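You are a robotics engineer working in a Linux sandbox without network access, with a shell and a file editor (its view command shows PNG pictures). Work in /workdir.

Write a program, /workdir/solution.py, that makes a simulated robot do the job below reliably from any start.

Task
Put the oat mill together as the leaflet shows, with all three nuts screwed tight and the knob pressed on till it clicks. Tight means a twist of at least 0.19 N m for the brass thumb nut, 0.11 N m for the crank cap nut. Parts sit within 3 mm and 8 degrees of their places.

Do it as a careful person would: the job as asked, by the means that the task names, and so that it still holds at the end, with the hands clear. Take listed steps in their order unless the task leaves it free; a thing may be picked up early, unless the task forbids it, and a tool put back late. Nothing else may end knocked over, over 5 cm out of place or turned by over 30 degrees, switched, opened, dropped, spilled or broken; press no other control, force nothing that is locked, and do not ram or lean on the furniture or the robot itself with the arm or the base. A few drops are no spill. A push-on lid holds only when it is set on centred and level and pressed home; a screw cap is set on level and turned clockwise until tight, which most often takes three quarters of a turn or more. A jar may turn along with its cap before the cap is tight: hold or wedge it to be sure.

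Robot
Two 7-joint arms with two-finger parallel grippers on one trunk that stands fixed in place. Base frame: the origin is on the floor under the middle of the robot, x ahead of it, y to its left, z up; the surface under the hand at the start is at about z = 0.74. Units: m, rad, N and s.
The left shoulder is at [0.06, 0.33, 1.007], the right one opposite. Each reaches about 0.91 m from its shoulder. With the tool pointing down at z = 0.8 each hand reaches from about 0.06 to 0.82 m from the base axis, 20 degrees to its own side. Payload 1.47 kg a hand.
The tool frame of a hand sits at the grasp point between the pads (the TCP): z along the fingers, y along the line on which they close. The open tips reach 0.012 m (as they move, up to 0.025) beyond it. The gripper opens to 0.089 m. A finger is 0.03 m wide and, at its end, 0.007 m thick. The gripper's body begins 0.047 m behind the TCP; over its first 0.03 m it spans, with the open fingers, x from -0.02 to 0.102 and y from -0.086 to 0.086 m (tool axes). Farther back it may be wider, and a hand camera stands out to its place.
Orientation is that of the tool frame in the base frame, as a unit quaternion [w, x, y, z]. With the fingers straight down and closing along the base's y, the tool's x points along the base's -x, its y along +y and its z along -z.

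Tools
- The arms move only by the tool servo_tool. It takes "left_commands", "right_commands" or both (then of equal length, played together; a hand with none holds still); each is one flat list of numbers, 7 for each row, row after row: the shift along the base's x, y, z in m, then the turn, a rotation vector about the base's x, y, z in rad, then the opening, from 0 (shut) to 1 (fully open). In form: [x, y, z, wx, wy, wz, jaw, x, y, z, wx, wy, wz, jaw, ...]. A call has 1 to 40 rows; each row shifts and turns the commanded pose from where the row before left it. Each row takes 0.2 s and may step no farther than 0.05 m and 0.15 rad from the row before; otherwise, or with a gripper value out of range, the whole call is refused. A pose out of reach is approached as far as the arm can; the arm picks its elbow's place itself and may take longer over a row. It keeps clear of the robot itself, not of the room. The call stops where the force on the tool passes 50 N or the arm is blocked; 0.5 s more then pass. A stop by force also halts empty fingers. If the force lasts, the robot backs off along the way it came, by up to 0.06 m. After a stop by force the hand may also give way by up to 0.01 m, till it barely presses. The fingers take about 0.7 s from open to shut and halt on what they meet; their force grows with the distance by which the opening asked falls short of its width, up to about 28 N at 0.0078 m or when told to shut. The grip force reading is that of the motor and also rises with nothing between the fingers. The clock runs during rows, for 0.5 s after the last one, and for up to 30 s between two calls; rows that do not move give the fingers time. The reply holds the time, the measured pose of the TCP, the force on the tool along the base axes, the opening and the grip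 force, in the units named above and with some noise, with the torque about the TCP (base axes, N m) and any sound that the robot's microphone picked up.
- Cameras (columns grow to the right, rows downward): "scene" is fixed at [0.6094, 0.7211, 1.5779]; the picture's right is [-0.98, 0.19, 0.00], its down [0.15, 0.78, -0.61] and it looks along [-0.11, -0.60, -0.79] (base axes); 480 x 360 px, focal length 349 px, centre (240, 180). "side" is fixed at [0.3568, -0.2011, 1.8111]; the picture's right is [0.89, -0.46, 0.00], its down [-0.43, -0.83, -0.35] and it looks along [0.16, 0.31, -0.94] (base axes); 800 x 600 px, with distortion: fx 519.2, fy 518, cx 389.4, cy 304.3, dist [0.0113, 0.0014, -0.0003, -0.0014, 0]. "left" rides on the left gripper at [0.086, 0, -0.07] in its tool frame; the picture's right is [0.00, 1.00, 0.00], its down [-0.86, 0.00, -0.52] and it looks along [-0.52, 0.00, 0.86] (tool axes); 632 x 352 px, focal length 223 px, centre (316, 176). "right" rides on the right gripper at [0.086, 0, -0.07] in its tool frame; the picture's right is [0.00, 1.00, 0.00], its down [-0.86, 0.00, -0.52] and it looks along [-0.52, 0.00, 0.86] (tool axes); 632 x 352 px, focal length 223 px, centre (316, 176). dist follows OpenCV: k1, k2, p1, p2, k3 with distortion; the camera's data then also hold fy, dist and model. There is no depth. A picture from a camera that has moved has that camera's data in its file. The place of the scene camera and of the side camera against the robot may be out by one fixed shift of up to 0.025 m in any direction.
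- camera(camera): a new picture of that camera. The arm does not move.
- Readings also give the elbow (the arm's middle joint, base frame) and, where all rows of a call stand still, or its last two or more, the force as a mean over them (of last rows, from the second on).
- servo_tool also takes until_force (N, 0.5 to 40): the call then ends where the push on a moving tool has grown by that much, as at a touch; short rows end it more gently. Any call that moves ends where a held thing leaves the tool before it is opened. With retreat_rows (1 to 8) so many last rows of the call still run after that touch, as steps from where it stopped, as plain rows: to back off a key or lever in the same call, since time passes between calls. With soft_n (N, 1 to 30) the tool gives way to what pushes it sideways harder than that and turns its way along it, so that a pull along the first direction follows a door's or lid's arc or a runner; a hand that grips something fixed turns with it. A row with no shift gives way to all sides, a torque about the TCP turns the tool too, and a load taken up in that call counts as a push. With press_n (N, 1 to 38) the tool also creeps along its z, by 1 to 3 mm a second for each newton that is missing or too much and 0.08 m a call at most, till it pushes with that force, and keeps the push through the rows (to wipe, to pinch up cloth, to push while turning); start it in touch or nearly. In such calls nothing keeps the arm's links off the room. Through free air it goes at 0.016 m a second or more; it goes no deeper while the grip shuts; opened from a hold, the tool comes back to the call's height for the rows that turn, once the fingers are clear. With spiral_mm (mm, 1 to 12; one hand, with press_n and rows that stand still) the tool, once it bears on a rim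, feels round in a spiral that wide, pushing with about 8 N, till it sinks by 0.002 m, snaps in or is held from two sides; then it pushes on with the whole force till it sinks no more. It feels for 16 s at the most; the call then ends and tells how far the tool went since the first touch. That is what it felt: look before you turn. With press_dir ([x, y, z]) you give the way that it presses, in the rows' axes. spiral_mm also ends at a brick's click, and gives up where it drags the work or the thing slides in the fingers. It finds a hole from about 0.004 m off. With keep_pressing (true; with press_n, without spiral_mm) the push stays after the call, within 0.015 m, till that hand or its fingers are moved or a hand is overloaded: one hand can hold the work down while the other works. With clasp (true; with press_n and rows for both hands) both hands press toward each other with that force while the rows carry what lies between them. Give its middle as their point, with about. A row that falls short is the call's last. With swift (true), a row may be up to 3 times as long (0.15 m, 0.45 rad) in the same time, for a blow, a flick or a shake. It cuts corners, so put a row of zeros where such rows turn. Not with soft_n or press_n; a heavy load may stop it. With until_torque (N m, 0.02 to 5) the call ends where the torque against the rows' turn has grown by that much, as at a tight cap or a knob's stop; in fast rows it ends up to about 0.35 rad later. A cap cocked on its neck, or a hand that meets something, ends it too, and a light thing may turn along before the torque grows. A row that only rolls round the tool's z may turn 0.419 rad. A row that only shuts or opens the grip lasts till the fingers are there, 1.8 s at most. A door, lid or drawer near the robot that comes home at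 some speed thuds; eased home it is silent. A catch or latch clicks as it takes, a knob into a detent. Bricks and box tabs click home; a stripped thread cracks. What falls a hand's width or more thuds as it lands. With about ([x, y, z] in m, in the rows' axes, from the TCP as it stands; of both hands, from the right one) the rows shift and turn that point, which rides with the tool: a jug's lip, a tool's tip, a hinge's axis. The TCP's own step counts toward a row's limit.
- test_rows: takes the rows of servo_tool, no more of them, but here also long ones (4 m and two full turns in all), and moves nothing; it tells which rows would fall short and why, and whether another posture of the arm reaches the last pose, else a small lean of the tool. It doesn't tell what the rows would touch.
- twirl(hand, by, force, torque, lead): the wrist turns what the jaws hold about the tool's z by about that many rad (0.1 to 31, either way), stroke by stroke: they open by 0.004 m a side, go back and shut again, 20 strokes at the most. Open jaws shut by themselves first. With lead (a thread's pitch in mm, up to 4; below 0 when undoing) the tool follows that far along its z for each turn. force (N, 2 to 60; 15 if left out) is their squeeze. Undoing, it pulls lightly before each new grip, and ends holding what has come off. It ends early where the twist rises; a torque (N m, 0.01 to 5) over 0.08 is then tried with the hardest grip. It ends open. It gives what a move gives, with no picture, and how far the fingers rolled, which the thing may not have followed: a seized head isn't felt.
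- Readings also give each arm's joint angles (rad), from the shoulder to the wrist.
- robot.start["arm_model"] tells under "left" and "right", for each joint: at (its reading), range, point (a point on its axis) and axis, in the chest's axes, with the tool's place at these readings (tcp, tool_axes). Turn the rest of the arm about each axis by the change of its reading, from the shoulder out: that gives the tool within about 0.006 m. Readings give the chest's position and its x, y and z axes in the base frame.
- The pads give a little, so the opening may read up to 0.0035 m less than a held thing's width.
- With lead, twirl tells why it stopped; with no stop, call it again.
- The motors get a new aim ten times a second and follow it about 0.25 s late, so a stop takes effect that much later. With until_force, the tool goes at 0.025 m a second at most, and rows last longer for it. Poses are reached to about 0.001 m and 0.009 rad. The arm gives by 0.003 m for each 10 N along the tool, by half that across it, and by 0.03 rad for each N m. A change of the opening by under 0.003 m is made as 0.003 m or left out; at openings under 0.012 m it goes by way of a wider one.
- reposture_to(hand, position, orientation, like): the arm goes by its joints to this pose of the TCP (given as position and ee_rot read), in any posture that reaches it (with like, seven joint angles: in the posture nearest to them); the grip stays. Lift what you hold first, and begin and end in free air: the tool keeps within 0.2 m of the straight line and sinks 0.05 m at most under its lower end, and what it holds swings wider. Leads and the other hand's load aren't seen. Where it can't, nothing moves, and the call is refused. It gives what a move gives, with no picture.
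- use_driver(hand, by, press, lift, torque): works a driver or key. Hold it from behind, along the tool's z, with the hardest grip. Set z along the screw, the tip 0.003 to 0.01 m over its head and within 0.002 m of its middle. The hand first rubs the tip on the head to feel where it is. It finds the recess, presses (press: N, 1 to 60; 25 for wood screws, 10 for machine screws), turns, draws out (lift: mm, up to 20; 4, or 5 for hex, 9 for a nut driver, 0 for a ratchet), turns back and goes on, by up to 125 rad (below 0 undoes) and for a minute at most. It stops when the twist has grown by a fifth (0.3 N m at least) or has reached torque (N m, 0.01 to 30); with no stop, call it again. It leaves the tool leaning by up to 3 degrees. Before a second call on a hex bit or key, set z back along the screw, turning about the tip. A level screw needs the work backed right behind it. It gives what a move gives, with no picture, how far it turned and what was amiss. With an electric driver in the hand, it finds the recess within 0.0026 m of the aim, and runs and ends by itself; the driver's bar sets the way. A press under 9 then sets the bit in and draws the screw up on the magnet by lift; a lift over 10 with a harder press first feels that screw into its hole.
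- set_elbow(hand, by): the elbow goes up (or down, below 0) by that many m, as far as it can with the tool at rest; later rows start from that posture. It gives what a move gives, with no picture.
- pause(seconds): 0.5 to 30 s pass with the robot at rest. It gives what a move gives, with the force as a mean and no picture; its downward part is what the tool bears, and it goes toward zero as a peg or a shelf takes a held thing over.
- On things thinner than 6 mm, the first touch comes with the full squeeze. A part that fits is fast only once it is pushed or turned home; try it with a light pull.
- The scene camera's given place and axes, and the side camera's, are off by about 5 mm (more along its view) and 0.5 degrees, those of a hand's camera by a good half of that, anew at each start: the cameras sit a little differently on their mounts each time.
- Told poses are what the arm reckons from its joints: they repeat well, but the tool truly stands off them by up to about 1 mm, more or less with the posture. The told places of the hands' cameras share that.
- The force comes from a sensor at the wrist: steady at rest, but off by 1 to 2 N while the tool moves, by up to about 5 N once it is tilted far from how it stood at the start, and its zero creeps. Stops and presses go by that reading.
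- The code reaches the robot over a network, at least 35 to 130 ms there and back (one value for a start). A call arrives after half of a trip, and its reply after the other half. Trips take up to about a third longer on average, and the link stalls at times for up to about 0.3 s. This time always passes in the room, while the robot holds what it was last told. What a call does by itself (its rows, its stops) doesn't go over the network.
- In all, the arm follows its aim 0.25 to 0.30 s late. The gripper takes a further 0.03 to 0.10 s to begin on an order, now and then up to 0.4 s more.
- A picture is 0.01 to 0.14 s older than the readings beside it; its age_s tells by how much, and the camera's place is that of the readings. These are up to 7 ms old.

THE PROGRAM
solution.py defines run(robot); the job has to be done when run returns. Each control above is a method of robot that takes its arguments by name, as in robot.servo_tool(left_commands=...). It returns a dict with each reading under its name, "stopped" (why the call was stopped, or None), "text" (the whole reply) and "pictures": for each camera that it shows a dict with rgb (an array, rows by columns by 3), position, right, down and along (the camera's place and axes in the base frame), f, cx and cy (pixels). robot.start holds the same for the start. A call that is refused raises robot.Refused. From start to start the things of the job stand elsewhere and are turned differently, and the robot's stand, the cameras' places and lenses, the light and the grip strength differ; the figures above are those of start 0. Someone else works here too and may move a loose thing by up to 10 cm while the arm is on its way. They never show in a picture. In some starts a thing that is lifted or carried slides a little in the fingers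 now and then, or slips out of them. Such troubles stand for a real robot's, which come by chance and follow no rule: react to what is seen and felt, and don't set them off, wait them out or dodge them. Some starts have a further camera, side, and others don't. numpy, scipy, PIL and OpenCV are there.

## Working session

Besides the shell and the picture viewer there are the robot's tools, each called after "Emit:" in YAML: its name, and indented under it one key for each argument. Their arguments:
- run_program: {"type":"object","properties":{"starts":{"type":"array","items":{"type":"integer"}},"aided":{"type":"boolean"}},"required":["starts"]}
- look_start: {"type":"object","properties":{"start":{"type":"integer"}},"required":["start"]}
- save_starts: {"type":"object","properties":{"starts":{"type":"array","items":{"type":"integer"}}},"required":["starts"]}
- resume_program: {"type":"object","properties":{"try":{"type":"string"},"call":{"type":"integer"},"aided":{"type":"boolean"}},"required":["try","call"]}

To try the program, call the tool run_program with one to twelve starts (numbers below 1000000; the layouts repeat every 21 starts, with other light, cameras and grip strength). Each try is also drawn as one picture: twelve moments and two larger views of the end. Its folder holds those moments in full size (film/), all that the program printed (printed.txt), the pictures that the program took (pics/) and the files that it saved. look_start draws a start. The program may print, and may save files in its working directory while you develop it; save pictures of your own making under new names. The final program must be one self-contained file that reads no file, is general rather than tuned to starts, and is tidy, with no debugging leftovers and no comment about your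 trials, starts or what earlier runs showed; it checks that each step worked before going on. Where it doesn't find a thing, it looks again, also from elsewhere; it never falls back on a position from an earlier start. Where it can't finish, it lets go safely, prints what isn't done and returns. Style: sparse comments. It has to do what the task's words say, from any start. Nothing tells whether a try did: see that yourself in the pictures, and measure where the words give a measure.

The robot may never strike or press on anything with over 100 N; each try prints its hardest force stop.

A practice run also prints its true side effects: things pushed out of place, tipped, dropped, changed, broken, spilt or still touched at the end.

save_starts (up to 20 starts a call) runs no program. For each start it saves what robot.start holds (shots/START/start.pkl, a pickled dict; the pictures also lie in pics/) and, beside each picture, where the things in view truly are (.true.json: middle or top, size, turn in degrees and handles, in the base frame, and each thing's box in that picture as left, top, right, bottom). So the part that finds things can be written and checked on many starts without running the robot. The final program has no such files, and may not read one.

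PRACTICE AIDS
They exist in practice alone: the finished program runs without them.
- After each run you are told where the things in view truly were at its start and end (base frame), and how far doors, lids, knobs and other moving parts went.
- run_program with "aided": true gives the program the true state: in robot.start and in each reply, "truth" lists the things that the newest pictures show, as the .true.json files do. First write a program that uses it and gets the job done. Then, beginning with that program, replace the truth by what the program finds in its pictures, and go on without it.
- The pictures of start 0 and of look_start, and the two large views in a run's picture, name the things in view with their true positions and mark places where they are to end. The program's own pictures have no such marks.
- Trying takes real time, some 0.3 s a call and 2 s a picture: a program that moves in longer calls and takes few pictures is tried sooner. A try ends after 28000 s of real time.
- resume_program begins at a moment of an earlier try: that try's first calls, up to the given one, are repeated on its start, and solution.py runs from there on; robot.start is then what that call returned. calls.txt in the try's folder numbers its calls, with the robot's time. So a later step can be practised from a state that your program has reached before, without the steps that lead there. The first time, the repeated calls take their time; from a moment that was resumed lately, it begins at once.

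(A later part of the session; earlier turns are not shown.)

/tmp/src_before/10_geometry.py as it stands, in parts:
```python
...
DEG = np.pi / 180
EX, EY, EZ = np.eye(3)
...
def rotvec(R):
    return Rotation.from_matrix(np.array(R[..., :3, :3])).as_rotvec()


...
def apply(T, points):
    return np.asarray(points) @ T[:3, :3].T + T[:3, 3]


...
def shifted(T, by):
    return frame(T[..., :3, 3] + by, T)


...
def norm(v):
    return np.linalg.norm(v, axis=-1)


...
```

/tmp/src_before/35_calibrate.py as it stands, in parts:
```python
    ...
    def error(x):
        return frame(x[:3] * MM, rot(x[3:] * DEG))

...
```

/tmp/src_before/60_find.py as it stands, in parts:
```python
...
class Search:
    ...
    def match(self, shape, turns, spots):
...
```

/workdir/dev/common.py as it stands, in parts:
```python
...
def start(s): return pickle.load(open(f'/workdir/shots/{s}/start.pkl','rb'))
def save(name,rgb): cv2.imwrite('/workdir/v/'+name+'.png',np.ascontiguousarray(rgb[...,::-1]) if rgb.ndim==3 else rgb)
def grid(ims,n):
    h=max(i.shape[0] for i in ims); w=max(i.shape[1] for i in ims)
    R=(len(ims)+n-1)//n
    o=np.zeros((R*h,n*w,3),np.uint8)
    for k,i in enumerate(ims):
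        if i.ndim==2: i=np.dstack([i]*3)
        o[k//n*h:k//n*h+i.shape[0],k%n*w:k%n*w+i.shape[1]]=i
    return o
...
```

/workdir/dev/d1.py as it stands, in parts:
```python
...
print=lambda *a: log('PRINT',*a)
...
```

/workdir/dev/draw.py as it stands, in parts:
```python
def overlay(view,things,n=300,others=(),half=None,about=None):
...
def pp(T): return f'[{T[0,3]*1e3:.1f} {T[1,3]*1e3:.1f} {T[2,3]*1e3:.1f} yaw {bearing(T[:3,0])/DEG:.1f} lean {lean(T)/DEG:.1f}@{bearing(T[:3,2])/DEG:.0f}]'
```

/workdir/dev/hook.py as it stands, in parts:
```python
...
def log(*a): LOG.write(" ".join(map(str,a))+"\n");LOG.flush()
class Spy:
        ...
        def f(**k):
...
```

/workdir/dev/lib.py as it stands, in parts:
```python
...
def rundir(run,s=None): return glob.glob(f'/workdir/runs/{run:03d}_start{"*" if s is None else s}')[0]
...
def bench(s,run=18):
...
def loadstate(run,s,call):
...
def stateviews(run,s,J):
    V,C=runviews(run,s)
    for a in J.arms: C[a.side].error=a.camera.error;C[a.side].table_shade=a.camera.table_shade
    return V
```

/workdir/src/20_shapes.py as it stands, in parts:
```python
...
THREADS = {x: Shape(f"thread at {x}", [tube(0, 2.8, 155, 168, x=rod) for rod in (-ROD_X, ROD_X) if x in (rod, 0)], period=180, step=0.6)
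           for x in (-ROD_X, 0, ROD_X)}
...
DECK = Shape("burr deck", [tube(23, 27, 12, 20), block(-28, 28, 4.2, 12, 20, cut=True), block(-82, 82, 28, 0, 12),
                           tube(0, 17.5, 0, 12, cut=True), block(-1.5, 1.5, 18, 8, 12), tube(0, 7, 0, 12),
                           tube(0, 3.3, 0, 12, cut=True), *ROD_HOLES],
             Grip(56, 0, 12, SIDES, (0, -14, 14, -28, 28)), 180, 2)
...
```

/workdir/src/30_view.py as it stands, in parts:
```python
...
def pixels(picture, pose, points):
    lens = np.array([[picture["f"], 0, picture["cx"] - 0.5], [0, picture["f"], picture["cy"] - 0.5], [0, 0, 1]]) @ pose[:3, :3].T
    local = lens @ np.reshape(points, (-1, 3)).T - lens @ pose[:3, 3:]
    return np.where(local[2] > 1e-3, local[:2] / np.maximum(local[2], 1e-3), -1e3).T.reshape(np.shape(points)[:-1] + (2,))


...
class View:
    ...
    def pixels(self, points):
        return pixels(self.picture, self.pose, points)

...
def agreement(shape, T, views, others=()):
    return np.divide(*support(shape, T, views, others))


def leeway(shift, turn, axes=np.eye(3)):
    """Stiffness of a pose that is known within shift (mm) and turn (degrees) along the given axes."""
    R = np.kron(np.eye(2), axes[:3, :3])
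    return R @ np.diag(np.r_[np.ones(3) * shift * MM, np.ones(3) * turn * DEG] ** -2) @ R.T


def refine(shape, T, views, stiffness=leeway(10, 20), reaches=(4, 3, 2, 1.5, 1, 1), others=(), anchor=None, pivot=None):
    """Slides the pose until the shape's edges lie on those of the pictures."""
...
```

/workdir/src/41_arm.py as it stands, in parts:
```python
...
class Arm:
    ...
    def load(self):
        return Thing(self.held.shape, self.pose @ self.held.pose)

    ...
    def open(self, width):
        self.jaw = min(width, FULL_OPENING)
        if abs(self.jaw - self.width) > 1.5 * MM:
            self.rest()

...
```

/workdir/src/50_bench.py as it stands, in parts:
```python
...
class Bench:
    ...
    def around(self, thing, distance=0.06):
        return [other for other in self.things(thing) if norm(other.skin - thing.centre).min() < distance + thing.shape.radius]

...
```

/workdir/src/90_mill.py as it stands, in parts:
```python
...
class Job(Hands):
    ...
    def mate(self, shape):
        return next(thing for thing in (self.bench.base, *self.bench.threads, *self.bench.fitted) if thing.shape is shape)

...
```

View /workdir/runs/028_start34/film.png

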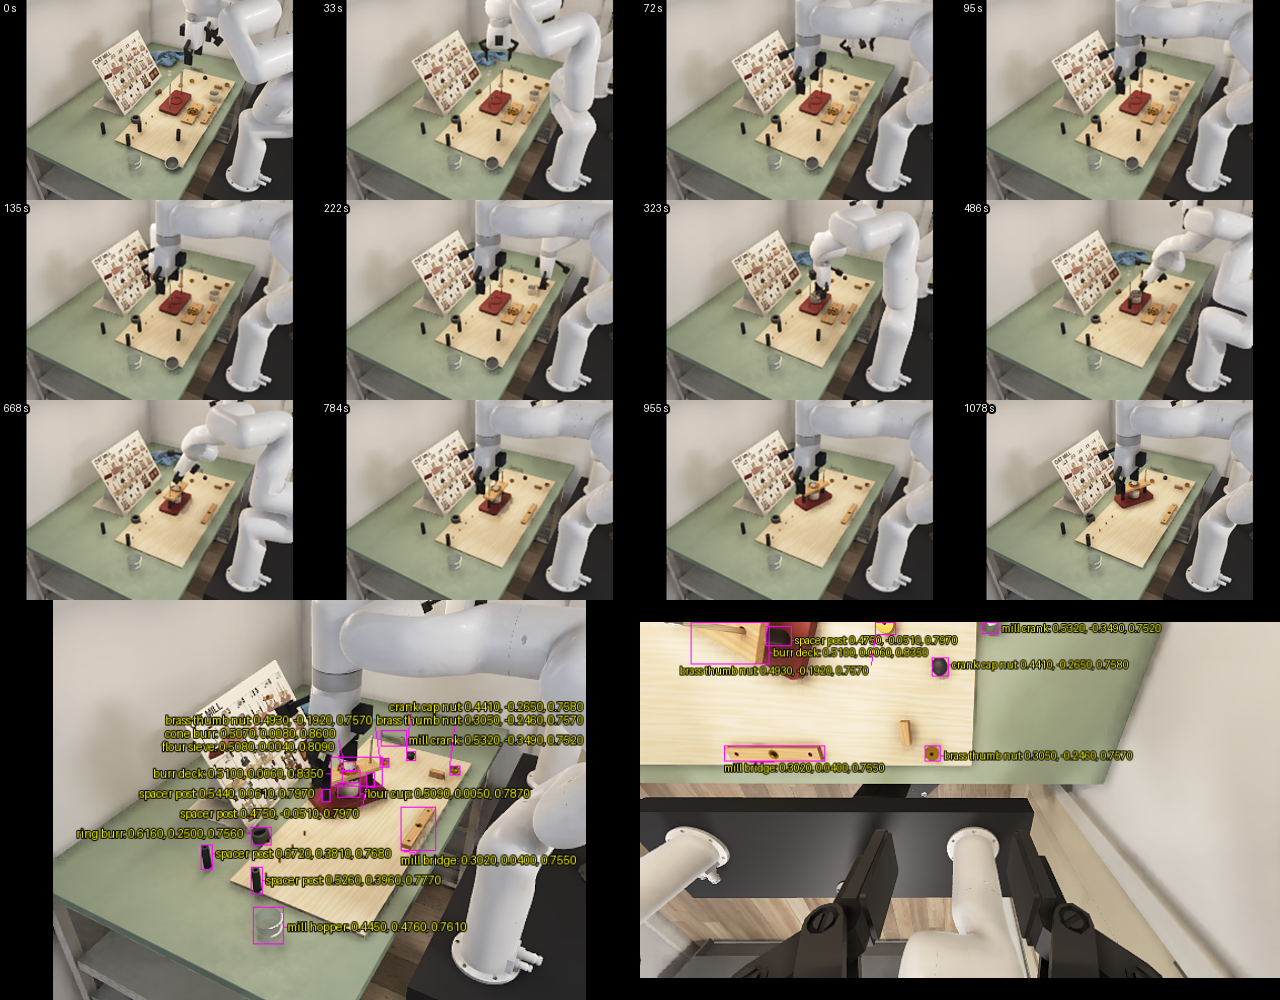

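```bash
cd /workdir; dev/lg 28 38 118 162 170 | grep -v "repos\|\[0. 0. 0.\]" | cut -c1-170; grep -o "'[a-z ]* leant[^']*'" runs/028_start3[89]/log.txt | sort | uniq -c | head
```

```text
 #118 202s r servo 9 [ 0. 0. 175.] -> [401.2 171.7 982.2] F [ 0.2 0.1 -0.8] w52.7
 #120 210s r servo 7 [ 0. 0. -125.] -> [541.2 -38.7 849.1] F [ 0.2 0.1 -0.7] w52.7
 #122 213s r servo 6 [81.8 57.5 0. ] -> [623.8 19.2 848.9] F [ 0.1 -0.3 -0.9] w52.7
 fit4 fit_load trace v[43] [-0.5 0.1 28.2 yaw 90.0 lean 179.6@-0] moved [-0. 0. -0.] [-0. 0. -0.] ag 0.41
 #124 217s r servo 7 [ 0. 0. 137.] -> [623. 18.9 986.8] F [-0.4 0. -0.5] w52.7
 #125 219s r servo 4 [-40.9 -28.7 0. ] -> [582. -9.9 986.3] F [ 0.1 -0.3 -1.3] w52.4
 #126 222s r servo 9 [ 0. 0. -175.] -> [582.6 -9.4 810.8] F [ 0. -0.2 -0.6] w52.4
 sunk flour cup 34.3 for 35 off [0. 0.]
 fit5 fit_load trace v[44] [-0.4 0.2 28.2 yaw 90.0 lean 179.6@-0] moved [ 0.1 0. -0. ] [ 0. 0. -0.] ag 0.68
 fit6 locate base v[42, 43, 44] [582.9 -10.4 748.3 yaw -89.8 lean 0.0@170] moved [ 0.4 -0.7 0. ] [-0. -0. 0.1] ag 0.62
 #128 224s r servo 2 [ 0.4 -0.7 -0.7] -> [583.5 -10.3 810.6] F [ 0.3 -0.3 -0.8] w52.4
 #129 227s r servo 9 [ 0. 0. -11.1] uf4.8} -> [583. -10.5 799.4] F [ 0. -0.2 -0.6] w52.4
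 sunk flour cup 22.9 for 23.0 off [ 0.4 -0.3]
 sunk flour cup 22.9 for 28.0 off [0. 0.]
 #130 229s r servo 8 [ 0. 0. -8.9] uf4.8} -> [583.1 -10.3 796.7] F [-0.2 -0.4 -0.1] w52.4 row 5 (right hand): touch"}
 sunk flour cup 20.2 for 14.0 off [0.1 0.1]
 #132 232s r servo 5 [ 0. 0. 30.] -> [582.9 -10.6 827. ] F [ 0.3 0.1 -0.3] w62.8
STEP 1 flour sieve call 133
PLAN flour sieve [734.3 381.2 739.4 yaw -180.0 lean 0.0@45] cost 2.9 left pitch 0 w 54+16 cpu 253
 #135 242s r servo 6 [ 0. 0. 100.] -> [583. -10.3 926.4] F [ 0. 0. -0.3] w62.8
 fit7 pick flour sieve v[46] [733.8 381.5 739.4 yaw -180.0 lean 0.0@-90] moved [-0.5 0.3 0. ] [ 0. -0. -0.] ag 0.61
 #139 250s l servo 1 [ -0.5 0.2 -20. ] -> [733.4 381.6 809. ] F [-0.3 0.2 -0.3] w70.0
 #140 253s l servo 11 [ 0. 0. -40.] uf6} -> [734.2 381.2 769.7] F [-0.2 0.4 -0.4] w70.0
 fit8 pick flour sieve v[46, 47] [733.8 381.6 739.5 yaw -180.0 lean 0.1@-101] moved [-0. 0.1 0.1] [ 0. -0. -0.] ag 0.68
 fit9 fit_load flour sieve v[48] [-0.0 0.2 30.2 yaw 90.0 lean 179.9@176] moved [ 0.3 0.2 -0.1] [ 0. -0.1 -0. ] ag 0.68
 #144 258s l servo 7 [ 0. 0. 30.] -> [734. 381.5 799.7] F [ 0.1 0.5 -0.5] w52.4
 #146 261s l servo 9 [ 0. 0. 175.] -> [734. 381.3 975.1] F [ 0.1 0.4 -0.5] w52.4
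 #147 263s l servo 2 [0. 0. 5.7] -> [733.8 381.4 980.4] F [-0.2 0.2 -0.7] w52.4
 #149 267s l servo 7 [ 0. 0. -125.] -> [619. -45.6 855.3] F [-0.1 0.5 -0.2] w52.4
 #151 270s l servo 5 [-71. 70.4 0. ] -> [547.2 24.5 855.4] F [-0.4 0.2 -0.4] w52.4
 fit11 fit_load trace v[51] [0.1 0.2 30.2 yaw 90.0 lean 180.0@-170] moved [ 0.1 0. -0. ] [-0. -0. -0.] ag 0.56
 #153 272s l servo 4 [ 35.6 -35.2 -8. ] -> [583. -10.6 847.4] F [-0.1 0.4 -0.3] w52.4
 sunk flour sieve 68.9 for 69 off [0. 0.]
 fit12 fit_load trace v[52] [0.1 0.3 30.2 yaw 90.0 lean 180.0@-21] moved [ 0. 0. -0.] [-0. -0. -0.] ag 0.57
 fit13 locate flour cup v[50, 51, 52] [583.1 -10.8 768.3 yaw 35.2 lean 0.0@172] moved [ 0.2 -0.4 0. ] [-0. -0. 0.] ag 0.36
 #155 274s l servo 2 [ 0.3 -0.4 -0.1] -> [583.5 -11.1 848. ] F [-0.1 0.5 -0.1] w52.4
 #156 277s l servo 12 [ 0. 0. -15.5] uf4.8} -> [583.7 -11.7 835.8] F [-0.6 0.8 4.1] w52.4 row 12 (left hand): touch"}
```

```bash
cd /workdir; dev/lg 28 38 180 204 150 | grep -v "repos\|\[0. 0. 0.\]" | cut -c1-150; grep "fit.* locate" runs/028_start38/log.txt | cut -c1-150 | head -24
```

```text
 #180 348s l servo 7 [ 0. 0. 30.] -> [628.7 238.4 834.8] F [-0.4 0.4 -0.6] w17.6
 fit18 fit_load trace v[58] [-17.3 0.2 54.9 yaw -11.3 lean 150.1@-0] moved [ 0. -0. 0.] [ 0. -0. -0.] ag 0.73
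 #182 350s l servo 3 [ 0. 0. 25.] -> [628.9 238.3 859.8] F [-0.2 -0.2 -0.5] w17.6
 #185 358s l servo 6 [-100. -0.4 -0. ] -> [532.3 68.4 992.4] F [-0.2 0.1 -0.2] w17.6
 fit19 fit_load trace v[60] [-17.3 0.2 54.9 yaw -11.3 lean 150.0@-0] moved [-0. 0.1 -0. ] [-0. -0. 0.1] ag 0.66
 #187 360s l servo 2 [ 0. 0. 17.] -> [ 532.6 68.1 1009.1] F [ 0.1 -0.2 -0.5] w17.6
 #188 362s l servo 2 [ 0. 0. 25.] -> [ 532.5 68.2 1034.5] F [-0.2 0.1 -0.1] w17.6
 #189 363s l servo 4 [ 50. 0.2 -25. ] -> [ 582.9 68.4 1009.3] F [-0.5 -0.1 -0.3] w17.6
 #190 365s l servo 2 [ 0. 0. -25.] -> [582.6 68.6 984.8] F [-0.3 0.2 0.1] w17.6
 sunk spacer post 180.3 for 180 off [0. 0.]
 fit20 fit_load trace v[61] [-17.4 0.3 54.9 yaw -11.2 lean 150.0@-0] moved [-0. 0.1 -0. ] [-0. -0. 0.1] ag 0.63
 fit21 locate thread at -66 v[59, 60, 61] [582.9 -9.5 748.3 yaw -89.8 lean 0.0@161] moved [-0. 0.9 0. ] [-0. -0. 0.] ag 0.00
 #192 367s l servo 2 [0.3 0.2 0.3] -> [583.3 69.1 984.9] F [-0.3 0.3 -0.2] w17.6
 #193 370s l servo 20 [ 0. 0. -27.4] uf4.8} -> [583. 69. 971.4] F [-0.3 0.2 0.2] w17.6 row 12 (left hand): touch"}
 PROBING z166.2 [ 0.1 0.2 -0.2] push [ 0. -0.1] next [-0.3 -0.6 -0. ]
 #195 372s l servo 2 [-0.4 -0.6 1. ] uf10} -> [582.7 68.5 973.1] F [ 0. -0.2 -0.3] w17.6
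 #196 374s l servo 12 [ 0. 0. -15.6] uf4.8} -> [582.4 68.7 971.5] F [0.1 0.4 0.1] w17.6 row 4 (left hand): touch"}
 PROBING z166.3 [-0.5 -0.1 -0.2] push [0.4 0.1] next [ 0.6 -0.6 -0. ]
 #197 375s l servo 2 [ 1. -0.2 1. ] uf10} -> [583.6 67.6 972.9] F [-0.3 0.1 -0.4] w17.6
 #198 376s l servo 12 [ 0. 0. -15.4] uf4.8} -> [583.5 67.9 972.7] F [-0.2 0. 0.1] w17.6 row 4 (left hand): touch"}
 PROBING z167.5 [ 0.9 -1.1 -0.2] push [ 0.1 -0.3] next [ 0. -0.8 -0. ]
 #199 378s l servo 2 [-0.6 0.1 1. ] uf10} -> [582.7 68.6 973.9] F [-0.2 -0.4 -0.4] w17.6
 #200 380s l servo 13 [ 0. 0. -16.5] uf4.8} -> [582.7 68.8 971.7] F [-0.3 0. 0.1] w17.6 row 5 (left hand): touch"}
 PROBING z166.5 [ 0.1 -0.2 -0.2] push [ 0. -0.3] next [ 0. -1.1 -0. ]
 #201 381s l servo 2 [ 0.1 -0.8 1. ] uf10} -> [582.9 67.1 973. ] F [ 0.1 -0.1 0. ] w17.6
 #202 382s l servo 12 [ 0. 0. -15.6] uf4.8} -> [583.1 67.2 972.6] F [-0.2 0.1 0.3] w17.6 row 4 (left hand): touch"}
 PROBING z167.4 [ 0.4 -1.9 -0.2] push [ 0.1 -0.2] next [ 0. -1.1 -0. ]
 #203 384s l servo 2 [-0.2 0.6 1. ] uf10} -> [582.3 68. 973.9] F [ 0.1 0.3 -0.3] w17.6
 #204 386s l servo 13 [ 0. 0. -16.5] uf4.8} -> [582.2 68.2 971.9] F [-0.2 0.4 -0.1] w17.6 row 5 (left hand): touch"}
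 PROBING z166.7 [-0.5 -0.9 -0.1] push [0.1 0.1] next [ 1.1 -0.3 -0. ]
  fit6 locate base v[42, 43, 44] [582.9 -10.4 748.3 yaw -89.8 lean 0.0@170] moved [ 0.4 -0.7  0. ] [-0.  -0.   0.1] ag 0.62
  fit13 locate flour cup v[50, 51, 52] [583.1 -10.8 768.3 yaw 35.2 lean 0.0@172] moved [ 0.2 -0.4  0. ] [-0. -0.  0.] ag 0.36
  fit21 locate thread at -66 v[59, 60, 61] [582.9 -9.5 748.3 yaw -89.8 lean 0.0@161] moved [-0.   0.9  0. ] [-0. -0.  0.] ag 0.00
  fit30 locate thread at -66 v[74, 75, 76] [583.4 -9.4 748.3 yaw -89.8 lean 0.0@158] moved [ 0.5  1.  -0. ] [-0.  0. -0.] ag 0.00
  fit38 locate thread at 66 v[83, 84, 85] [582.3 -10.1 748.3 yaw -89.9 lean 0.0@168] moved [-0.7  0.3 -0. ] [-0.  -0.  -0.1] ag 0.00
  fit45 locate thread at 0 v[91, 92, 93] [582.9 -10.3 748.3 yaw -89.9 lean 0.0@168] moved [-0.1  0.1 -0. ] [-0.  -0.  -0.2] ag 0.00
  fit60 locate thread at 0 v[124, 125, 126] [582.6 -11.0 748.2 yaw -89.8 lean 0.0@176] moved [-0.4 -0.6 -0.1] [ 0. -0.  0.] ag 0.00
  fit68 locate burr deck v[133, 134, 135] [583.2 -11.2 824.3 yaw -89.8 lean 0.0@-81] moved [ 0.7 -0.2  0. ] [ 0.   0.  -0.2] ag 0.57
  fit76 locate axle v[142, 143, 144] [583.8 -12.0 824.4 yaw -89.9 lean 0.4@-93] moved [ 0.5 -1.2  0.1] [ 0.4 -0.  -0. ] ag 0.37
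  fit85 locate axle v[152, 153, 154] [583.8 -12.1 824.4 yaw -121.7 lean 0.1@-82] moved [ 0.  -0.2 -0. ] [ 0.1  0.  -0. ] ag 0.09
  fit87 locate burr deck v[152, 153, 154, 155] [581.3 -11.4 824.3 yaw -89.5 lean 0.0@-107] moved [-1.9 -0.2  0. ] [ 0.  -0.   0.3] ag 0.35
  fit96 locate axle v[163, 164, 165] [583.3 -11.3 824.4 yaw -121.7 lean 0.2@120] moved [-0.6  1.   0. ] [-0.3 -0.1  0. ] ag 0.11
  fit98 locate ring burr v[163, 164, 165, 166] [582.5 -11.3 836.3 yaw -94.5 lean 0.0@43] moved [ 1.2  0.2 -0. ] [-0.  0. -0.] ag 0.41
  fit105 locate thread at -66 v[172, 173, 174] [582.3 -10.9 748.4 yaw -89.7 lean 0.0@177] moved [-0.7 -0.5  0.2] [ 0.  -0.   0.1] ag 0.15
  fit112 locate thread at 66 v[180, 181, 182] [582.5 -10.6 748.5 yaw -89.8 lean 0.0@171] moved [-0.5 -0.2  0.2] [ 0. -0. -0.] ag 0.30
  fit119 locate axle v[190, 191, 192] [583.1 -11.3 824.4 yaw -121.7 lean 0.2@-118] moved [-0.3 -0.3  0. ] [ 0.3 -0.  -0. ] ag 0.00
  fit121 locate thread at 0 v[190, 191, 192, 193] [582.7 -10.7 748.4 yaw -89.7 lean 0.0@171] moved [-0.3 -0.3  0.2] [ 0.  -0.   0.1] ag 0.20
  fit132 locate thread at -66 v[209, 210, 211] [582.7 -11.0 748.6 yaw -89.8 lean 0.0@179] moved [-0.3 -0.6  0.4] [ 0. -0.  0.] ag 0.27
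  fit141 locate thread at -66 v[224, 225, 226] [582.0 -10.8 748.6 yaw -89.7 lean 0.0@178] moved [-1.  -0.4  0.4] [ 0.  -0.   0.1] ag 0.29
  fit142 locate thumb nut v[228] [580.8 55.7 910.7 yaw -84.5 lean 0.0@130] moved [-0.8  0.5 -0. ] [-0. -0. -0.] ag 0.66
```

```bash
cd /workdir/dev; cat draw.py | cut -c1-200; cat > a1.py <<'E'
from lib import *
J=loadstate(28,38,sorted(int(f.split('state')[1][:-4]) for f in glob.glob(rundir(28,38)+'/state*'))[2]);V=stateviews(28,38,J)
for a in J.arms: print(a.side,a.camera.error[:3,3]*1e3,rotvec(a.camera.error)/DEG)
b=J.bench;T=shifted(b.base.pose,[0,.0009,0]);sh=THREADS[-66]
ims=[]
for n in (59,60,61,74,75,76):
    v=V[n];c=v.pixels(apply(T,[[-.066,0,.165]]))[0]
    print(n,c,norm(v.eye-apply(T,[-.066,0,.165])))
    ims.append(overlay(v,[(sh,T)]+[(t.shape,t.pose) for t in v.load],400,half=.03))
grid(ims,3);save('a')
E
python a1.py
```

```text
def overlay(view,things,n=300,others=(),half=None,about=None):
    sh,T=things[0]
    X=apply(T,sh.centre) if about is None else about; half=half or sh.radius*1.15
    P=view.pose;a=unit(X-P[:3,3]);r=unit(-P[:3,0]+a*(a@P[:3,0]));d=np.cross(a,r);D=norm(X-P[:3,3])
    g=np.linspace(-half,half,n);U,W=np.meshgrid(g,g)
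    im=sample(view.rgb,view.pixels(X+U[...,None]*r+W[...,None]*d),cv2.INTER_CUBIC).copy()
    for k,(sh,T) in enumerate(things):
        q=view.edges(sh,T,others)[0]-P[:3,3]
        for u,v in zip((q@r)/(q@a)*D,(q@d)/(q@a)*D):
            if max(abs(u),abs(v))<half: cv2.circle(im,(int((u/half+1)/2*(n-1)*16),int((v/half+1)/2*(n-1)*16)),9,[(0,255,255),(255,0,255)][min(k,1)],-1,cv2.LINE_AA,4)
    return im
def pp(T): return f'[{T[0,3]*1e3:.1f} {T[1,3]*1e3:.1f} {T[2,3]*1e3:.1f} yaw {bearing(T[:3,0])/DEG:.1f} lean {lean(T)/DEG:.1f}@{bearing(T[:3,2])/DEG:.0f}]'
left [ -0.9764   3.3748 -10.2093] [-0.0683 -0.0283  0.2025]
right [-1.0359  1.2307 -4.7078] [ 0.1753 -0.014  -0.0957]
59 [374.6711 198.4708] 0.19882592885459738
60 [257.8662 199.5071] 0.19898634254356262
61 [316.6471 200.291 ] 0.18482109684540082
74 [374.7197 198.0726] 0.19852080819007695
75 [258.1318 199.0897] 0.1980850112857881
76 [316.1763 200.486 ] 0.1838744769141611Traceback (most recent call last):
  File "/workdir/dev/a1.py", line 10, in <module>
    grid(ims,3);save('a')
                ~~~~^^^^^
TypeError: save() missing 1 required positional argument: 'rgb'
```

```bash
cd /workdir/dev; sed -i "s/grid(ims,3);save('a')/save('a',grid(ims,3))/" a1.py; grep -n "def grid\|def save" common.py; python a1.py >/dev/null
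```

```text
11:def save(name,rgb): cv2.imwrite('/workdir/v/'+name+'.png',np.ascontiguousarray(rgb[...,::-1]) if rgb.ndim==3 else rgb)
12:def grid(ims,n):
```

View /workdir/v/a.png

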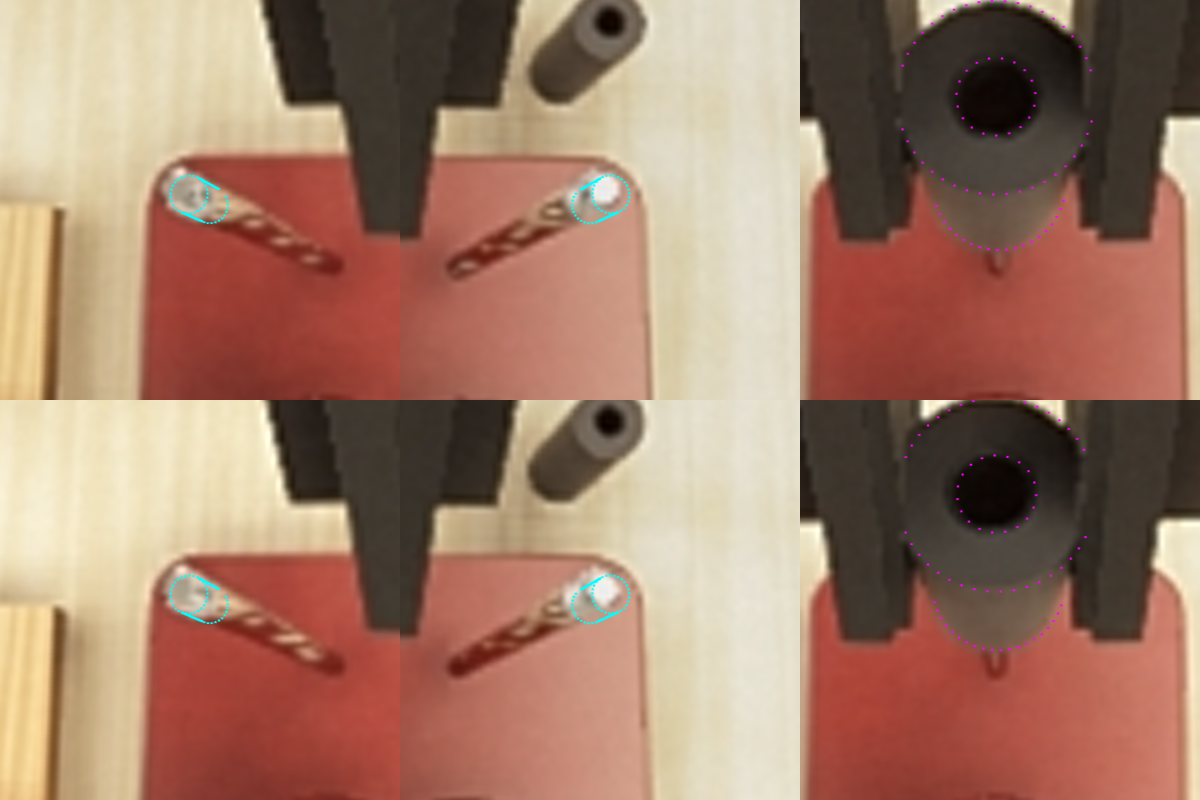

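```bash
cd /workdir; cat > dev/pr <<'E'
#!/usr/bin/env python3
# pr RUN START A B: probes (x y twist: height) between calls
import sys,re
r,s,a,b=map(int,sys.argv[1:5]);n=0;o=[]
for l in open(f'/workdir/runs/{r:03d}_start{s}/log.txt'):
    m=re.match(r'  #(\d+)',l)
    if m: n=int(m[1])
    if a<=n<=b:
        m=re.match(r'  PROBING z(\S+) \[(.*?)\]',l)
        if m: o.append(','.join(m[2].split())+':'+m[1])
        if l.startswith('  sunk'): o.append('\n'+l.strip()+'\n')
print(' '.join(o).replace('\n \n','\n'))
E
chmod +x dev/pr; dev/pr 28 38 192 275; dev/pr 28 38 330 345; dev/pr 28 38 394 482;  dev/pr 28 38 566 575; dev/pr 28 38 630 665; dev/pr 28 38 697 760
```

```text
0.1,0.2,-0.2:166.2 -0.5,-0.1,-0.2:166.3 0.9,-1.1,-0.2:167.5 0.1,-0.2,-0.2:166.5 0.4,-1.9,-0.2:167.4 -0.5,-0.9,-0.1:166.7 2.1,-0.8,-0.2:167.2 1.4,-1.4,-0.2:167.6 1.7,-2.4,-0.3:167.6 2.3,-1.4,-0.3:167.3 0.9,-2.9,-0.2:167.5 2.6,-2.8,-0.2:167.3 3.4,-1.9,-0.2:167.2 1.7,-3.2,-0.2:167.5 3.5,-3.4,-0.2:167.5 2.9,-2.5,-0.2:167.4 0.8,-2.9,-0.2:167.3 2.6,-3.3,-0.2:167.3 -0.4,-3.3,-0.2:167.5 3.7,-2.8,-0.2:167.4 0.5,-3.5,-0.2:167.3 3.2,-3.1,-0.2:167.4 1.7,-3.1,-0.2:167.4 2.8,-3.6,-0.3:167.2 2.6,-3.5,-0.3:167.5 3.2,-3.,-0.3:167.4 2.9,-2.1,-0.3:167.1 2.5,-3.9,-0.3:167.2 2.3,-3.2,-0.1:167.4 -0.5,-3.3,-0.1:167.2 -1.,-3.6,-0.1:167.4 0.8,-3.1,-0.1:167.2 3.9,-3.2,-0.1:167.3 1.9,-3.6,-0.1:167.2 3.6,-3.3,-0.1:167.1 1.6,-3.4,-0.1:167.3 0.7,-3.5,-0.1:167.0 -1.2,-3.1,-0.1:167.2 -1.9,-3.7,-0.1:167.4 0.2,-3.6,-0.1:167.0 3.2,-2.9,-0.1:167.4
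-0.3,0.6,0.2:166.2 0.4,-0.8,0.2:167.7 -0.6,0.1,0.2:166.2 
sunk spacer post 153.3 for 153 off [-1.6  0.5]
sunk spacer post 28.3 for 28.0 off [ 0.  -0.3]
sunk spacer post 19.8 for 14.0 off [ 0.  -0.1]

-0.3,-0.,0.:154.4 
sunk burr deck 154.9 for 153 off [-0.1  0.1]
 0.1,0.2,-0.:153.8 0.1,0.1,-0.:153.7 0.1,0.1,-0.:153.7 0.,0.1,-0.1:153.7 0.1,0.1,-0.:153.7 -0.,0.1,-0.:153.7 0.1,0.1,-0.:153.7 0.,0.1,-0.:153.7 0.1,-0.,-0.:153.7 0.1,-0.,-0.:153.7 0.,-0.,-0.:153.7 0.1,0.,-0.:153.7 0.1,0.,-0.:153.7 0.1,0.,-0.:153.6 0.,0.,-0.:153.6 0.1,0.,-0.:153.6 0.,0.,-0.:153.6 0.1,0.,-0.:153.6 0.1,0.,-0.:153.6 0.2,-0.1,-0.:153.6 0.1,0.,-0.:153.6 0.1,0.,-0.:153.6 0.1,-0.,-0.:153.5 0.1,0.,-0.:153.6 0.1,-0.,-0.:153.5 0.1,0.,-0.:153.6 0.1,-0.,-0.:153.5 0.,-0.,-0.:153.5 -0.1,0.,-0.:153.6 0.1,-0.,-0.:153.5 0.2,-0.,-0.:153.5 0.1,-0.1,-0.:153.6 0.1,-0.1,-0.:153.6 0.2,-0.1,-0.:153.6 0.1,-0.2,-0.:153.5 0.2,-0.1,-0.:153.5 0.1,-0.1,-0.:153.6 0.1,-0.1,-0.:153.6 0.2,-0.2,-0.:153.6 -1.3,-0.6,-0.:85.8 -1.3,-0.5,-0.:85.9
-0.,-0.7,0.1:155.3 
sunk burr deck 152.7 for 153 off [ 0.1 -0.1]
sunk burr deck 84.3 for 84.0 off [-0.1  0.2]
sunk burr deck 76.3 for 70.0 off [ 0.9 -0. ]


sunk cone burr 180.4 for 181 off [ 0.3 -0.1]
sunk cone burr 180.4 for 190 off [0. 0.]
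 0.7,0.6,0.2:177.4 0.6,-0.2,0.1:177.6 0.5,0.5,0.1:177.5 -0.9,0.1,-3.5:177.6 0.4,0.7,7.1:177.5 0.3,0.7,-10.4:177.3 -0.9,0.7,7.2:177.3 -0.2,0.7,-3.5:177.4 0.4,1.3,-14.2:177.2 -0.1,1.3,-10.5:177.2 -0.5,1.4,3.5:177.3 -0.1,2.1,17.4:177.3 -0.4,1.1,17.5:177.3 
sunk cone burr 163.6 for 163 off [-0.9  1.4]
sunk cone burr 99.6 for 99.0 off [-0.3  0.1]
 -0.1,-0.2,0.:98.8 
sunk cone burr 91.5 for 85.0 off [0.2 0. ]

-0.1,-0.3,0.1:92.7 1.,-0.1,0.1:93.0 0.3,0.8,0.2:92.8 -0.6,1.8,0.1:92.6 -1.5,0.6,-0.1:92.8 -0.3,1.3,0.2:92.7 -1.1,1.4,0.2:92.9 -0.8,1.7,-1.9:92.7 -0.9,2.9,1.2:92.5 -0.8,2.8,-0.9:92.5 
sunk ring burr 92.9 for 91.0 off [-1.3  2.2]
sunk ring burr 92.9 for 96.0 off [0. 0.]
 0.8,-0.3,0.2:91.7 0.6,-0.4,0.2:91.5 1.5,-1.5,0.2:91.4 2.5,0.1,0.3:92.2 2.9,0.1,0.2:92.2 3.3,-1.9,0.2:93.3 3.3,-1.7,0.3:92.8 2.1,-2.4,0.3:91.4 2.8,-3.4,-0.9:91.4 3.8,-2.8,2.1:93.1 1.4,-3.7,1.9:91.5 2.2,-3.4,2.6:91.3 3.7,-2.9,-2.1:91.2 3.2,-3.3,-2.1:91.3 4.3,-3.,4.1:92.5 4.1,-3.1,4.2:92.7 4.1,-3.5,2.1:92.8 3.6,-3.,2.:92.7 
sunk ring burr 85.3 for 82.0 off [ 4.5 -3.3]
```

```bash
cd /workdir; cd dev; python - <<'E'
import pickle,glob,collections
c=collections.Counter()
for f in glob.glob('/workdir/shots/*/start.pkl'):
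    s=pickle.load(open(f,'rb'))
    for k,p in s['pictures'].items(): c[k,'dist' in p,p['rgb'].shape]+=1
print(c, sorted(int(f.split('/')[3]) for f in glob.glob('/workdir/shots/*/start.pkl')))
for s in (34,38,39):
    V=pickle.load(open(f'/workdir/runs/028_start{s}/views.pkl','rb'))
    print(s,[(v['f'],v['cx'],v['cy']) for v in (V[0],V[14])],[k for k in V[0]], max(v['age_s'] for v in V))
E
cd ..; dev/lg 28 38 392 403 150 | cut -c1-150
```

```text
Counter({('scene', False, (360, 480, 3)): 23, ('right', False, (352, 632, 3)): 23, ('left', False, (352, 632, 3)): 23, ('side', True, (600, 800, 3)): 23}) [0, 1, 2, 3, 4, 5, 6, 7, 8, 9, 10, 11, 12, 13, 14, 15, 16, 17, 18, 19, 20, 21, 22]
34 [(223.3, 316.0, 176.0), (223.3, 316.0, 176.0)] ['position', 'right', 'down', 'along', 'f', 'cx', 'cy', 'age_s', 'rgb', 'side', 'tag', 'width', 'tool', 'call', 'held'] 0.052
38 [(223.3, 316.0, 176.0), (223.3, 316.0, 176.0)] ['position', 'right', 'down', 'along', 'f', 'cx', 'cy', 'age_s', 'rgb', 'side', 'tag', 'width', 'tool', 'call', 'held'] 0.054
39 [(223.3, 316.0, 176.0), (223.3, 316.0, 176.0)] ['position', 'right', 'down', 'along', 'f', 'cx', 'cy', 'age_s', 'rgb', 'side', 'tag', 'width', 'tool', 'call', 'held'] 0.056
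 #392 749s r servo 4 [50.1 0.7 -7.9] -> [582.4 -38. 950.7] F [ 0.2 0.3 -1.7] w56.0
 sunk burr deck 179.7 for 180 off [0. 0.]
 fit44 fit_load trace v[93] [-27.8 0.2 22.5 yaw 0.1 lean 179.6@-2] moved [0.1 0. 0. ] [-0. 0. 0.] ag 0.29
 fit45 locate thread at 0 v[91, 92, 93] [582.9 -10.3 748.3 yaw -89.9 lean 0.0@168] moved [-0.1 0.1 -0. ] [-0. -0. -0.2] ag 0.00
 #394 751s r servo 2 [ 0.3 -0.5 -0.3] -> [582.5 -38.3 950.6] F [ 0.2 -0.1 -1.5] w56.0
 #395 756s r servo 19 [ 0. 0. -26.5] uf4.8} -> [582.8 -37.8 926.3] F [-0.9 -0.1 2.6] w56.0 row 19 (right hand): touch"}
 fit46 fit_load trace v[94] [-27.8 0.2 22.5 yaw 0.1 lean 179.6@-3] moved [ 0. 0. -0.] [-0. -0. 0.] ag 0.28
 PROBING z154.4 [-0.3 -0. 0. ] push [0.2 0.7] next [ 0.6 0.3 -0. ]
 #397 757s r servo 2 [0.7 0.2 0.8] uf10} -> [583. -37.5 927.5] F [-2.8 -0.1 -0.6] w56.0
 #398 759s r servo 5 [ 0. 0. -3.4] uf4.8} -> [583. -37.7 926.1] F [-0.3 0.4 -0.8] w56.0 row 4 (right hand): touch"}
 sunk burr deck 154.9 for 153 off [-0.1 0.1]
 #399 761s r servo 17 [ 0. 0. -70.9] uf6.5} -> [583.2 -37.7 925.6] F [ 0.1 0.5 -0.6] w56.0 row 3 (right hand): touch"}
 fit47 fit_load trace v[95] [-27.9 0.2 22.6 yaw 0.1 lean 179.7@-4] moved [-0.1 0.1 0. ] [-0. 0.1 0. ] ag 0.27
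 PROBING z153.8 [ 0.1 0.2 -0. ] push [0.4 0.1] next [ 0.8 -0.3 -0. ]
 #401 762s r servo 2 [ 0.5 -0.4 1.1] uf10} -> [583.3 -37.7 925.6] F [-0.9 2.1 -5.1] w56.0
 #402 764s r servo 17 [ 0. 0. -70.5] uf6.5} -> [583.3 -37.7 925.6] F [-1.4 0.7 -2. ] w56.0 row 3 (right hand): touch"}
 PROBING z153.7 [ 0.1 0.1 -0. ] push [-1.1 0.3] next [-0.8 0. -0. ]
 #403 765s r servo 2 [-1.4 0. 1. ] uf10} -> [583.1 -37.7 925.7] F [ 2.1 2.5 -3.9] w56.0
```

```bash
cd /workdir; grep -l "spiral" dev/*.py runs/*/solution.py | tr '\n' ' '; echo; grep -l "soft_n" dev/*.py runs/*/solution.py | tr '\n' ' '; echo; grep -h "spiral" runs/*/log.txt 2>/dev/null | cut -c1-330 | head -12
```

```text
runs/010_start21/solution.py runs/011_start21/solution.py runs/012_start21/solution.py runs/013_start21/solution.py runs/014_start21/solution.py runs/015_start21/solution.py runs/016_start21/solution.py runs/017_start21/solution.py runs/018_start0/solution.py runs/018_start1/solution.py runs/018_start10/solution.py runs/018_start11/solution.py runs/018_start2/solution.py runs/018_start3/solution.py runs/018_start4/solution.py runs/018_start5/solution.py runs/018_start6/solution.py runs/018_start7/solution.py runs/018_start8/solution.py runs/018_start9/solution.py runs/019_start4/solution.py 

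  #26 56s l servo 10 [0. 0. 0.] {'press_n': 6, 'spiral_mm': 3, 'press_dir': [0, 0, -1]} -> [633.8  90.9 808.7] F [-0.6 -0.4  5. ] w54.1 {"left joints allow a turn about the tool's z of": [1.745, -5.236], 'the left tool went since the first touch': [0.0007, 0.0015, 0.0], 'stops so far': '3, the hardest at 50 N'} 
  #101 154s r servo 10 [0. 0. 0.] {'press_n': 6, 'spiral_mm': 3, 'press_dir': [0, 0, -1]} -> [618.8 155.8 893. ] F [0.5 0.2 0.4] w17.7 {'the right tool went since the first touch': [-0.0002, -0.0001, -0.0687]} 
```

```bash
cd /workdir; dev/lg 28 38 470 484 130 | grep -v PROB | cut -c1-130; echo; dev/lg 28 38 676 700 140 | grep "fit\|SLID\|uf\|PLAN" | cut -c1-140; grep "PLAN" runs/028_start38/log.txt | cut -c1-130 | sed -n '1,22p'
```

```text
 #470 856s r servo 17 [ 0. 0. -70.2] uf6.5} -> [583.4 -37.7 925.6] F [-3.3 -2.3 0.3] w56.0 row 3 (right hand): touch"}
 #471 858s r servo 2 [-3.4 -2.1 0.8] uf10} -> [583.1 -37.8 925.7] F [ 5.6 4.3 -4.3] w56.0
 #472 859s r servo 17 [ 0. 0. -70.3] uf6.5} -> [583.2 -37.8 925.6] F [ 1.7 2.2 -1.4] w56.0 row 3 (right hand): touch"}
 #473 860s r servo 2 [ 2.2 -0. 0.9] uf10} -> [583.2 -37.8 925.6] F [ 0.1 3.9 -2.4] w56.0
 #474 862s r servo 17 [ 0. 0. -70.3] uf6.5} -> [583.3 -37.8 925.6] F [-1.1 0.8 -0.5] w56.0 row 3 (right hand): touch"}
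 #475 863s r servo 2 [0.9 0.2 0.9] uf10} -> [583.4 -37.9 925.6] F [-3.2 3.1 -1.3] w56.0
 #476 864s r servo 17 [ 0. 0. -70.3] uf6.5} -> [583.4 -37.9 925.6] F [-0.9 0.3 -0.5] w56.0 row 3 (right hand): touch"}
 #477 866s r servo 2 [-3.3 -1.4 0.9] uf10} -> [581.9 -37.7 926. ] F [ 5.5 3.8 -3.9] w56.0
 #478 870s r servo 17 [ 0. 0. -70.7] uf6.5} -> [581.6 -38.2 857.8] F [ 2.7 2.7 -0.1] w56.0
 fit48 fit_load trace v[96] [-27.7 0.1 22.6 yaw 0.1 lean 179.7@-6] moved [ 0.1 -0.1 0. ] [-0. 0.1 0. ] ag 0.25
 #480 872s r servo 2 [1. 1.6 3. ] uf10} -> [581.7 -38.1 857.9] F [ 2.4 -0.4 -3.8] w56.0
 #481 874s r servo 3 [ 0. 0. -2.6] uf6.5} -> [581.7 -38.1 857.9] F [ 0.7 -2.7 -0.1] w56.0
 #482 875s r servo 2 [0.9 0.8 2.7] uf10} -> [581.7 -38.1 857.9] F [ 1.8 -2.6 -3.9] w56.0
PRINT Trying again: the burr deck does not go in.
STEP 4 burr deck call 482
 #483 877s r servo 6 [ 0. 0. 107.3] -> [582. -36.5 967.1] F [ 0.5 -0.2 -1.8] w56.0
 #484 879s r repos -> [512.8 177.7 965.8] F [ 0.9 0. -2. ] w56.0

 fit82 fit_load trace v[151] [-23.1 0.2 27.7 yaw 90.2 lean 120.2@0] moved [-0. -0. 0.] [-0. 0. 0.] ag 0.63
 fit83 fit_load trace v[153] [-26.2 0.7 29.2 yaw 90.1 lean 119.8@-0] moved [ 0.4 0.5 -0.4] [ 0.3 -0.4 -0.2] ag 0.61
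 SLID ring burr 4
 fit84 fit_load trace v[154] [-26.2 0.8 29.3 yaw 90.0 lean 119.8@-0] moved [0. 0.1 0. ] [ 0.1 -0. -0. ] ag 0.54
 fit85 locate axle v[152, 153, 154] [583.8 -12.1 824.4 yaw -121.7 lean 0.1@-82] moved [ 0. -0.2 -0. ] [ 0.1 0. -0. ] ag 0.09
 #694 1280s l servo 19 [ 0. 0. -27.1] uf4.8} -> [571.3 -11.9 959.4] F [-0.5 -0.1 -1.5] w43.6
 #695 1284s l servo 16 [ 0. 0. -65.8] uf6.5} -> [571.3 -12. 893.6] F [-0.4 -0.1 -1.5] w43.6
 fit86 fit_load trace v[155] [-26.2 0.8 29.2 yaw 90.0 lean 119.8@-0] moved [-0. 0. -0.] [-0. -0. 0.] ag 0.52
 fit87 locate burr deck v[152, 153, 154, 155] [581.3 -11.4 824.3 yaw -89.5 lean 0.0@-107] moved [-1.9 -0.2 0. ] [ 0. -0. 0.3] ag 0.35
 #698 1289s l servo 13 [ 0. 0. -17.2] uf4.8} -> [568.8 -11.4 878.9] F [-1.1 1. 3.8] w43.6 row 13 (left hand): touch"}
 fit88 fit_load trace v[156] [-26.2 0.7 29.1 yaw 90.1 lean 119.7@-0] moved [-0. -0.1 -0.1] [-0.1 -0. 0. ] ag 0.46
 #700 1291s l servo 2 [0.4 0.9 1. ] uf10} -> [569.8 -9.9 880.1] F [-0.6 -0.5 -1.2] w43.6
PLAN flour cup [400.8 171.9 748.4 yaw 180.0 lean 0.0@90] cost 0.4 right pitch 0 w 54+16  cpu 248
PLAN flour sieve [734.3 381.2 739.4 yaw -180.0 lean 0.0@45] cost 2.9 left pitch 0 w 54+16  cpu 253
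PLAN spacer post [632.2 251.0 748.4 yaw 90.1 lean 0.0@175] cost 1.4 left pitch 30 w 18+16  cpu 275
PLAN spacer post [735.5 275.5 739.4 yaw -30.1 lean 0.0@-7] cost 1.4 left pitch 30 w 18+16  cpu 296
PLAN spacer post [412.0 145.1 748.4 yaw -145.0 lean 0.0@118] cost 1.4 left pitch 30 w 18+16  cpu 312
PLAN burr deck [475.5 -9.6 748.4 yaw 90.3 lean 0.0@-17] cost 3.9 right pitch 0 w 56+16  cpu 319
PLAN burr deck [512.7 206.0 748.4 yaw -90.2 lean 0.0@21] cost 3.1 left pitch 0 w 56+16  cpu 326
PLAN burr deck [566.0 241.3 748.4 yaw 87.1 lean 0.0@166] cost 3.1 left pitch 0 w 56+16  cpu 347
PLAN burr deck [565.0 241.5 748.4 yaw 87.2 lean 0.0@32] cost 3.1 left pitch 0 w 56+16  cpu 358
PLAN axle [632.8 -174.9 748.7 yaw -139.7 lean 0.2@119] cost 0.4 right pitch 0 w 8+16  cpu 359
PLAN cone burr [797.2 -239.7 739.4 yaw -136.6 lean 0.0@3] cost 2.4 right pitch 25 w 18+16  cpu 363
PLAN ring burr [441.4 335.1 748.4 yaw -172.4 lean 0.0@80] cost 5.7 left pitch 60 w 44+16  cpu 371
PLAN hopper [583.3 415.7 739.4 yaw 180.0 lean 0.0@107] cost 1.4 left pitch 25 w 57+16  cpu 373
PLAN spacer post [614.3 111.3 748.4 yaw 180.0 lean 0.0@-87] cost 0.4 left pitch 0 w 18+16  cpu 374
PLAN spacer post [387.6 233.9 748.4 yaw -174.2 lean 0.0@-0] cost 0.5 left pitch 10 w 18+16  cpu 375
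PLAN bridge [383.1 4.5 749.0 yaw 115.9 lean 2.8@-154] cost 2.4 left pitch 0 w 24+16  cpu 383
PLAN thumb nut [696.1 -343.2 748.4 yaw 128.3 lean 0.0@11] cost 1.6 right pitch 0 w 26+16  cpu 386
PLAN thumb nut [349.4 -235.0 739.4 yaw -128.9 lean 0.0@124] cost 2.0 right pitch 0 w 26+16  cpu 399
PLAN thumb nut [462.7 -14.4 748.4 yaw -65.3 lean 0.0@1] cost 1.6 left pitch 0 w 26+16  cpu 410
PLAN thumb nut [719.3 -77.9 756.2 yaw 129.3 lean 173.5@-12] cost inf None None  cpu 487
PLAN thumb nut [720.8 -77.8 733.6 yaw -180.0 lean 0.9@143] cost inf None None  cpu 505
PLAN thumb nut [720.5 -77.7 733.9 yaw -180.0 lean 0.4@123] cost inf None None  cpu 523
```

```bash
cd /workdir/dev; cat > a1.py <<'E'
from lib import *
st=sorted(int(f.split('state')[1][:-4]) for f in glob.glob(rundir(28,38)+'/state*'))
J=loadstate(28,38,[c for c in st if c<690][-1]);V=stateviews(28,38,J)
d=J.mate(DECK);o=J.bench.around(d);ims=[]
for vs in ([152],[153],[154],[155],[152,153],[152,153,154,155]):
    for lw in (leeway((2,2,.02),(.02,.02,1)),leeway((2,2,2),(.02,.02,1))):
        T=refine(DECK,d.pose,[V[n] for n in vs],lw,(3,2,1.5,1,1),o,pivot=0*EZ);print(vs,pp(T),'%.2f'%agreement(DECK,T,[V[n] for n in vs],o))
for n in (152,153,155): ims.append(overlay(V[n],[(DECK,d.pose)]+[(t.shape,t.pose) for t in V[n].load],450,o,half=.06))
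save('a',grid(ims,3))
C=pickle.load(open('cal18.pkl','rb'));x=np.array([v for k,v in C.items() if isinstance(k,tuple)]);print(x.mean(0),x.std(0))
E
python a1.py
```

```text
[152] [581.2 -10.9 824.3 yaw -89.4 lean 0.0@-101] 0.62
[152] [581.2 -10.9 824.4 yaw -89.4 lean 0.0@-102] 0.63
[153] [581.6 -11.6 824.3 yaw -89.8 lean 0.0@-110] 0.64
[153] [581.5 -11.6 825.2 yaw -89.7 lean 0.0@-108] 0.64
[154] [581.5 -11.5 824.3 yaw -89.8 lean 0.0@-120] 0.52
[154] [581.4 -11.5 826.4 yaw -89.8 lean 0.0@-119] 0.54
[155] [581.2 -11.5 824.3 yaw -89.7 lean 0.0@-71] 0.49
[155] [581.1 -11.5 824.9 yaw -89.7 lean 0.0@-85] 0.50
[152, 153] [581.2 -11.2 824.3 yaw -89.4 lean 0.0@-128] 0.64
[152, 153] [581.2 -11.2 824.7 yaw -89.4 lean 0.0@-129] 0.64
[152, 153, 154, 155] [581.3 -11.4 824.3 yaw -89.5 lean 0.0@-107] 0.58
[152, 153, 154, 155] [581.3 -11.4 824.8 yaw -89.5 lean 0.0@-95] 0.59
[-0.0514 -0.3817  0.9334 -0.0527 -0.0288  0.0033] [2.1548 1.3736 2.9567 0.1637 0.2054 0.2008]
```

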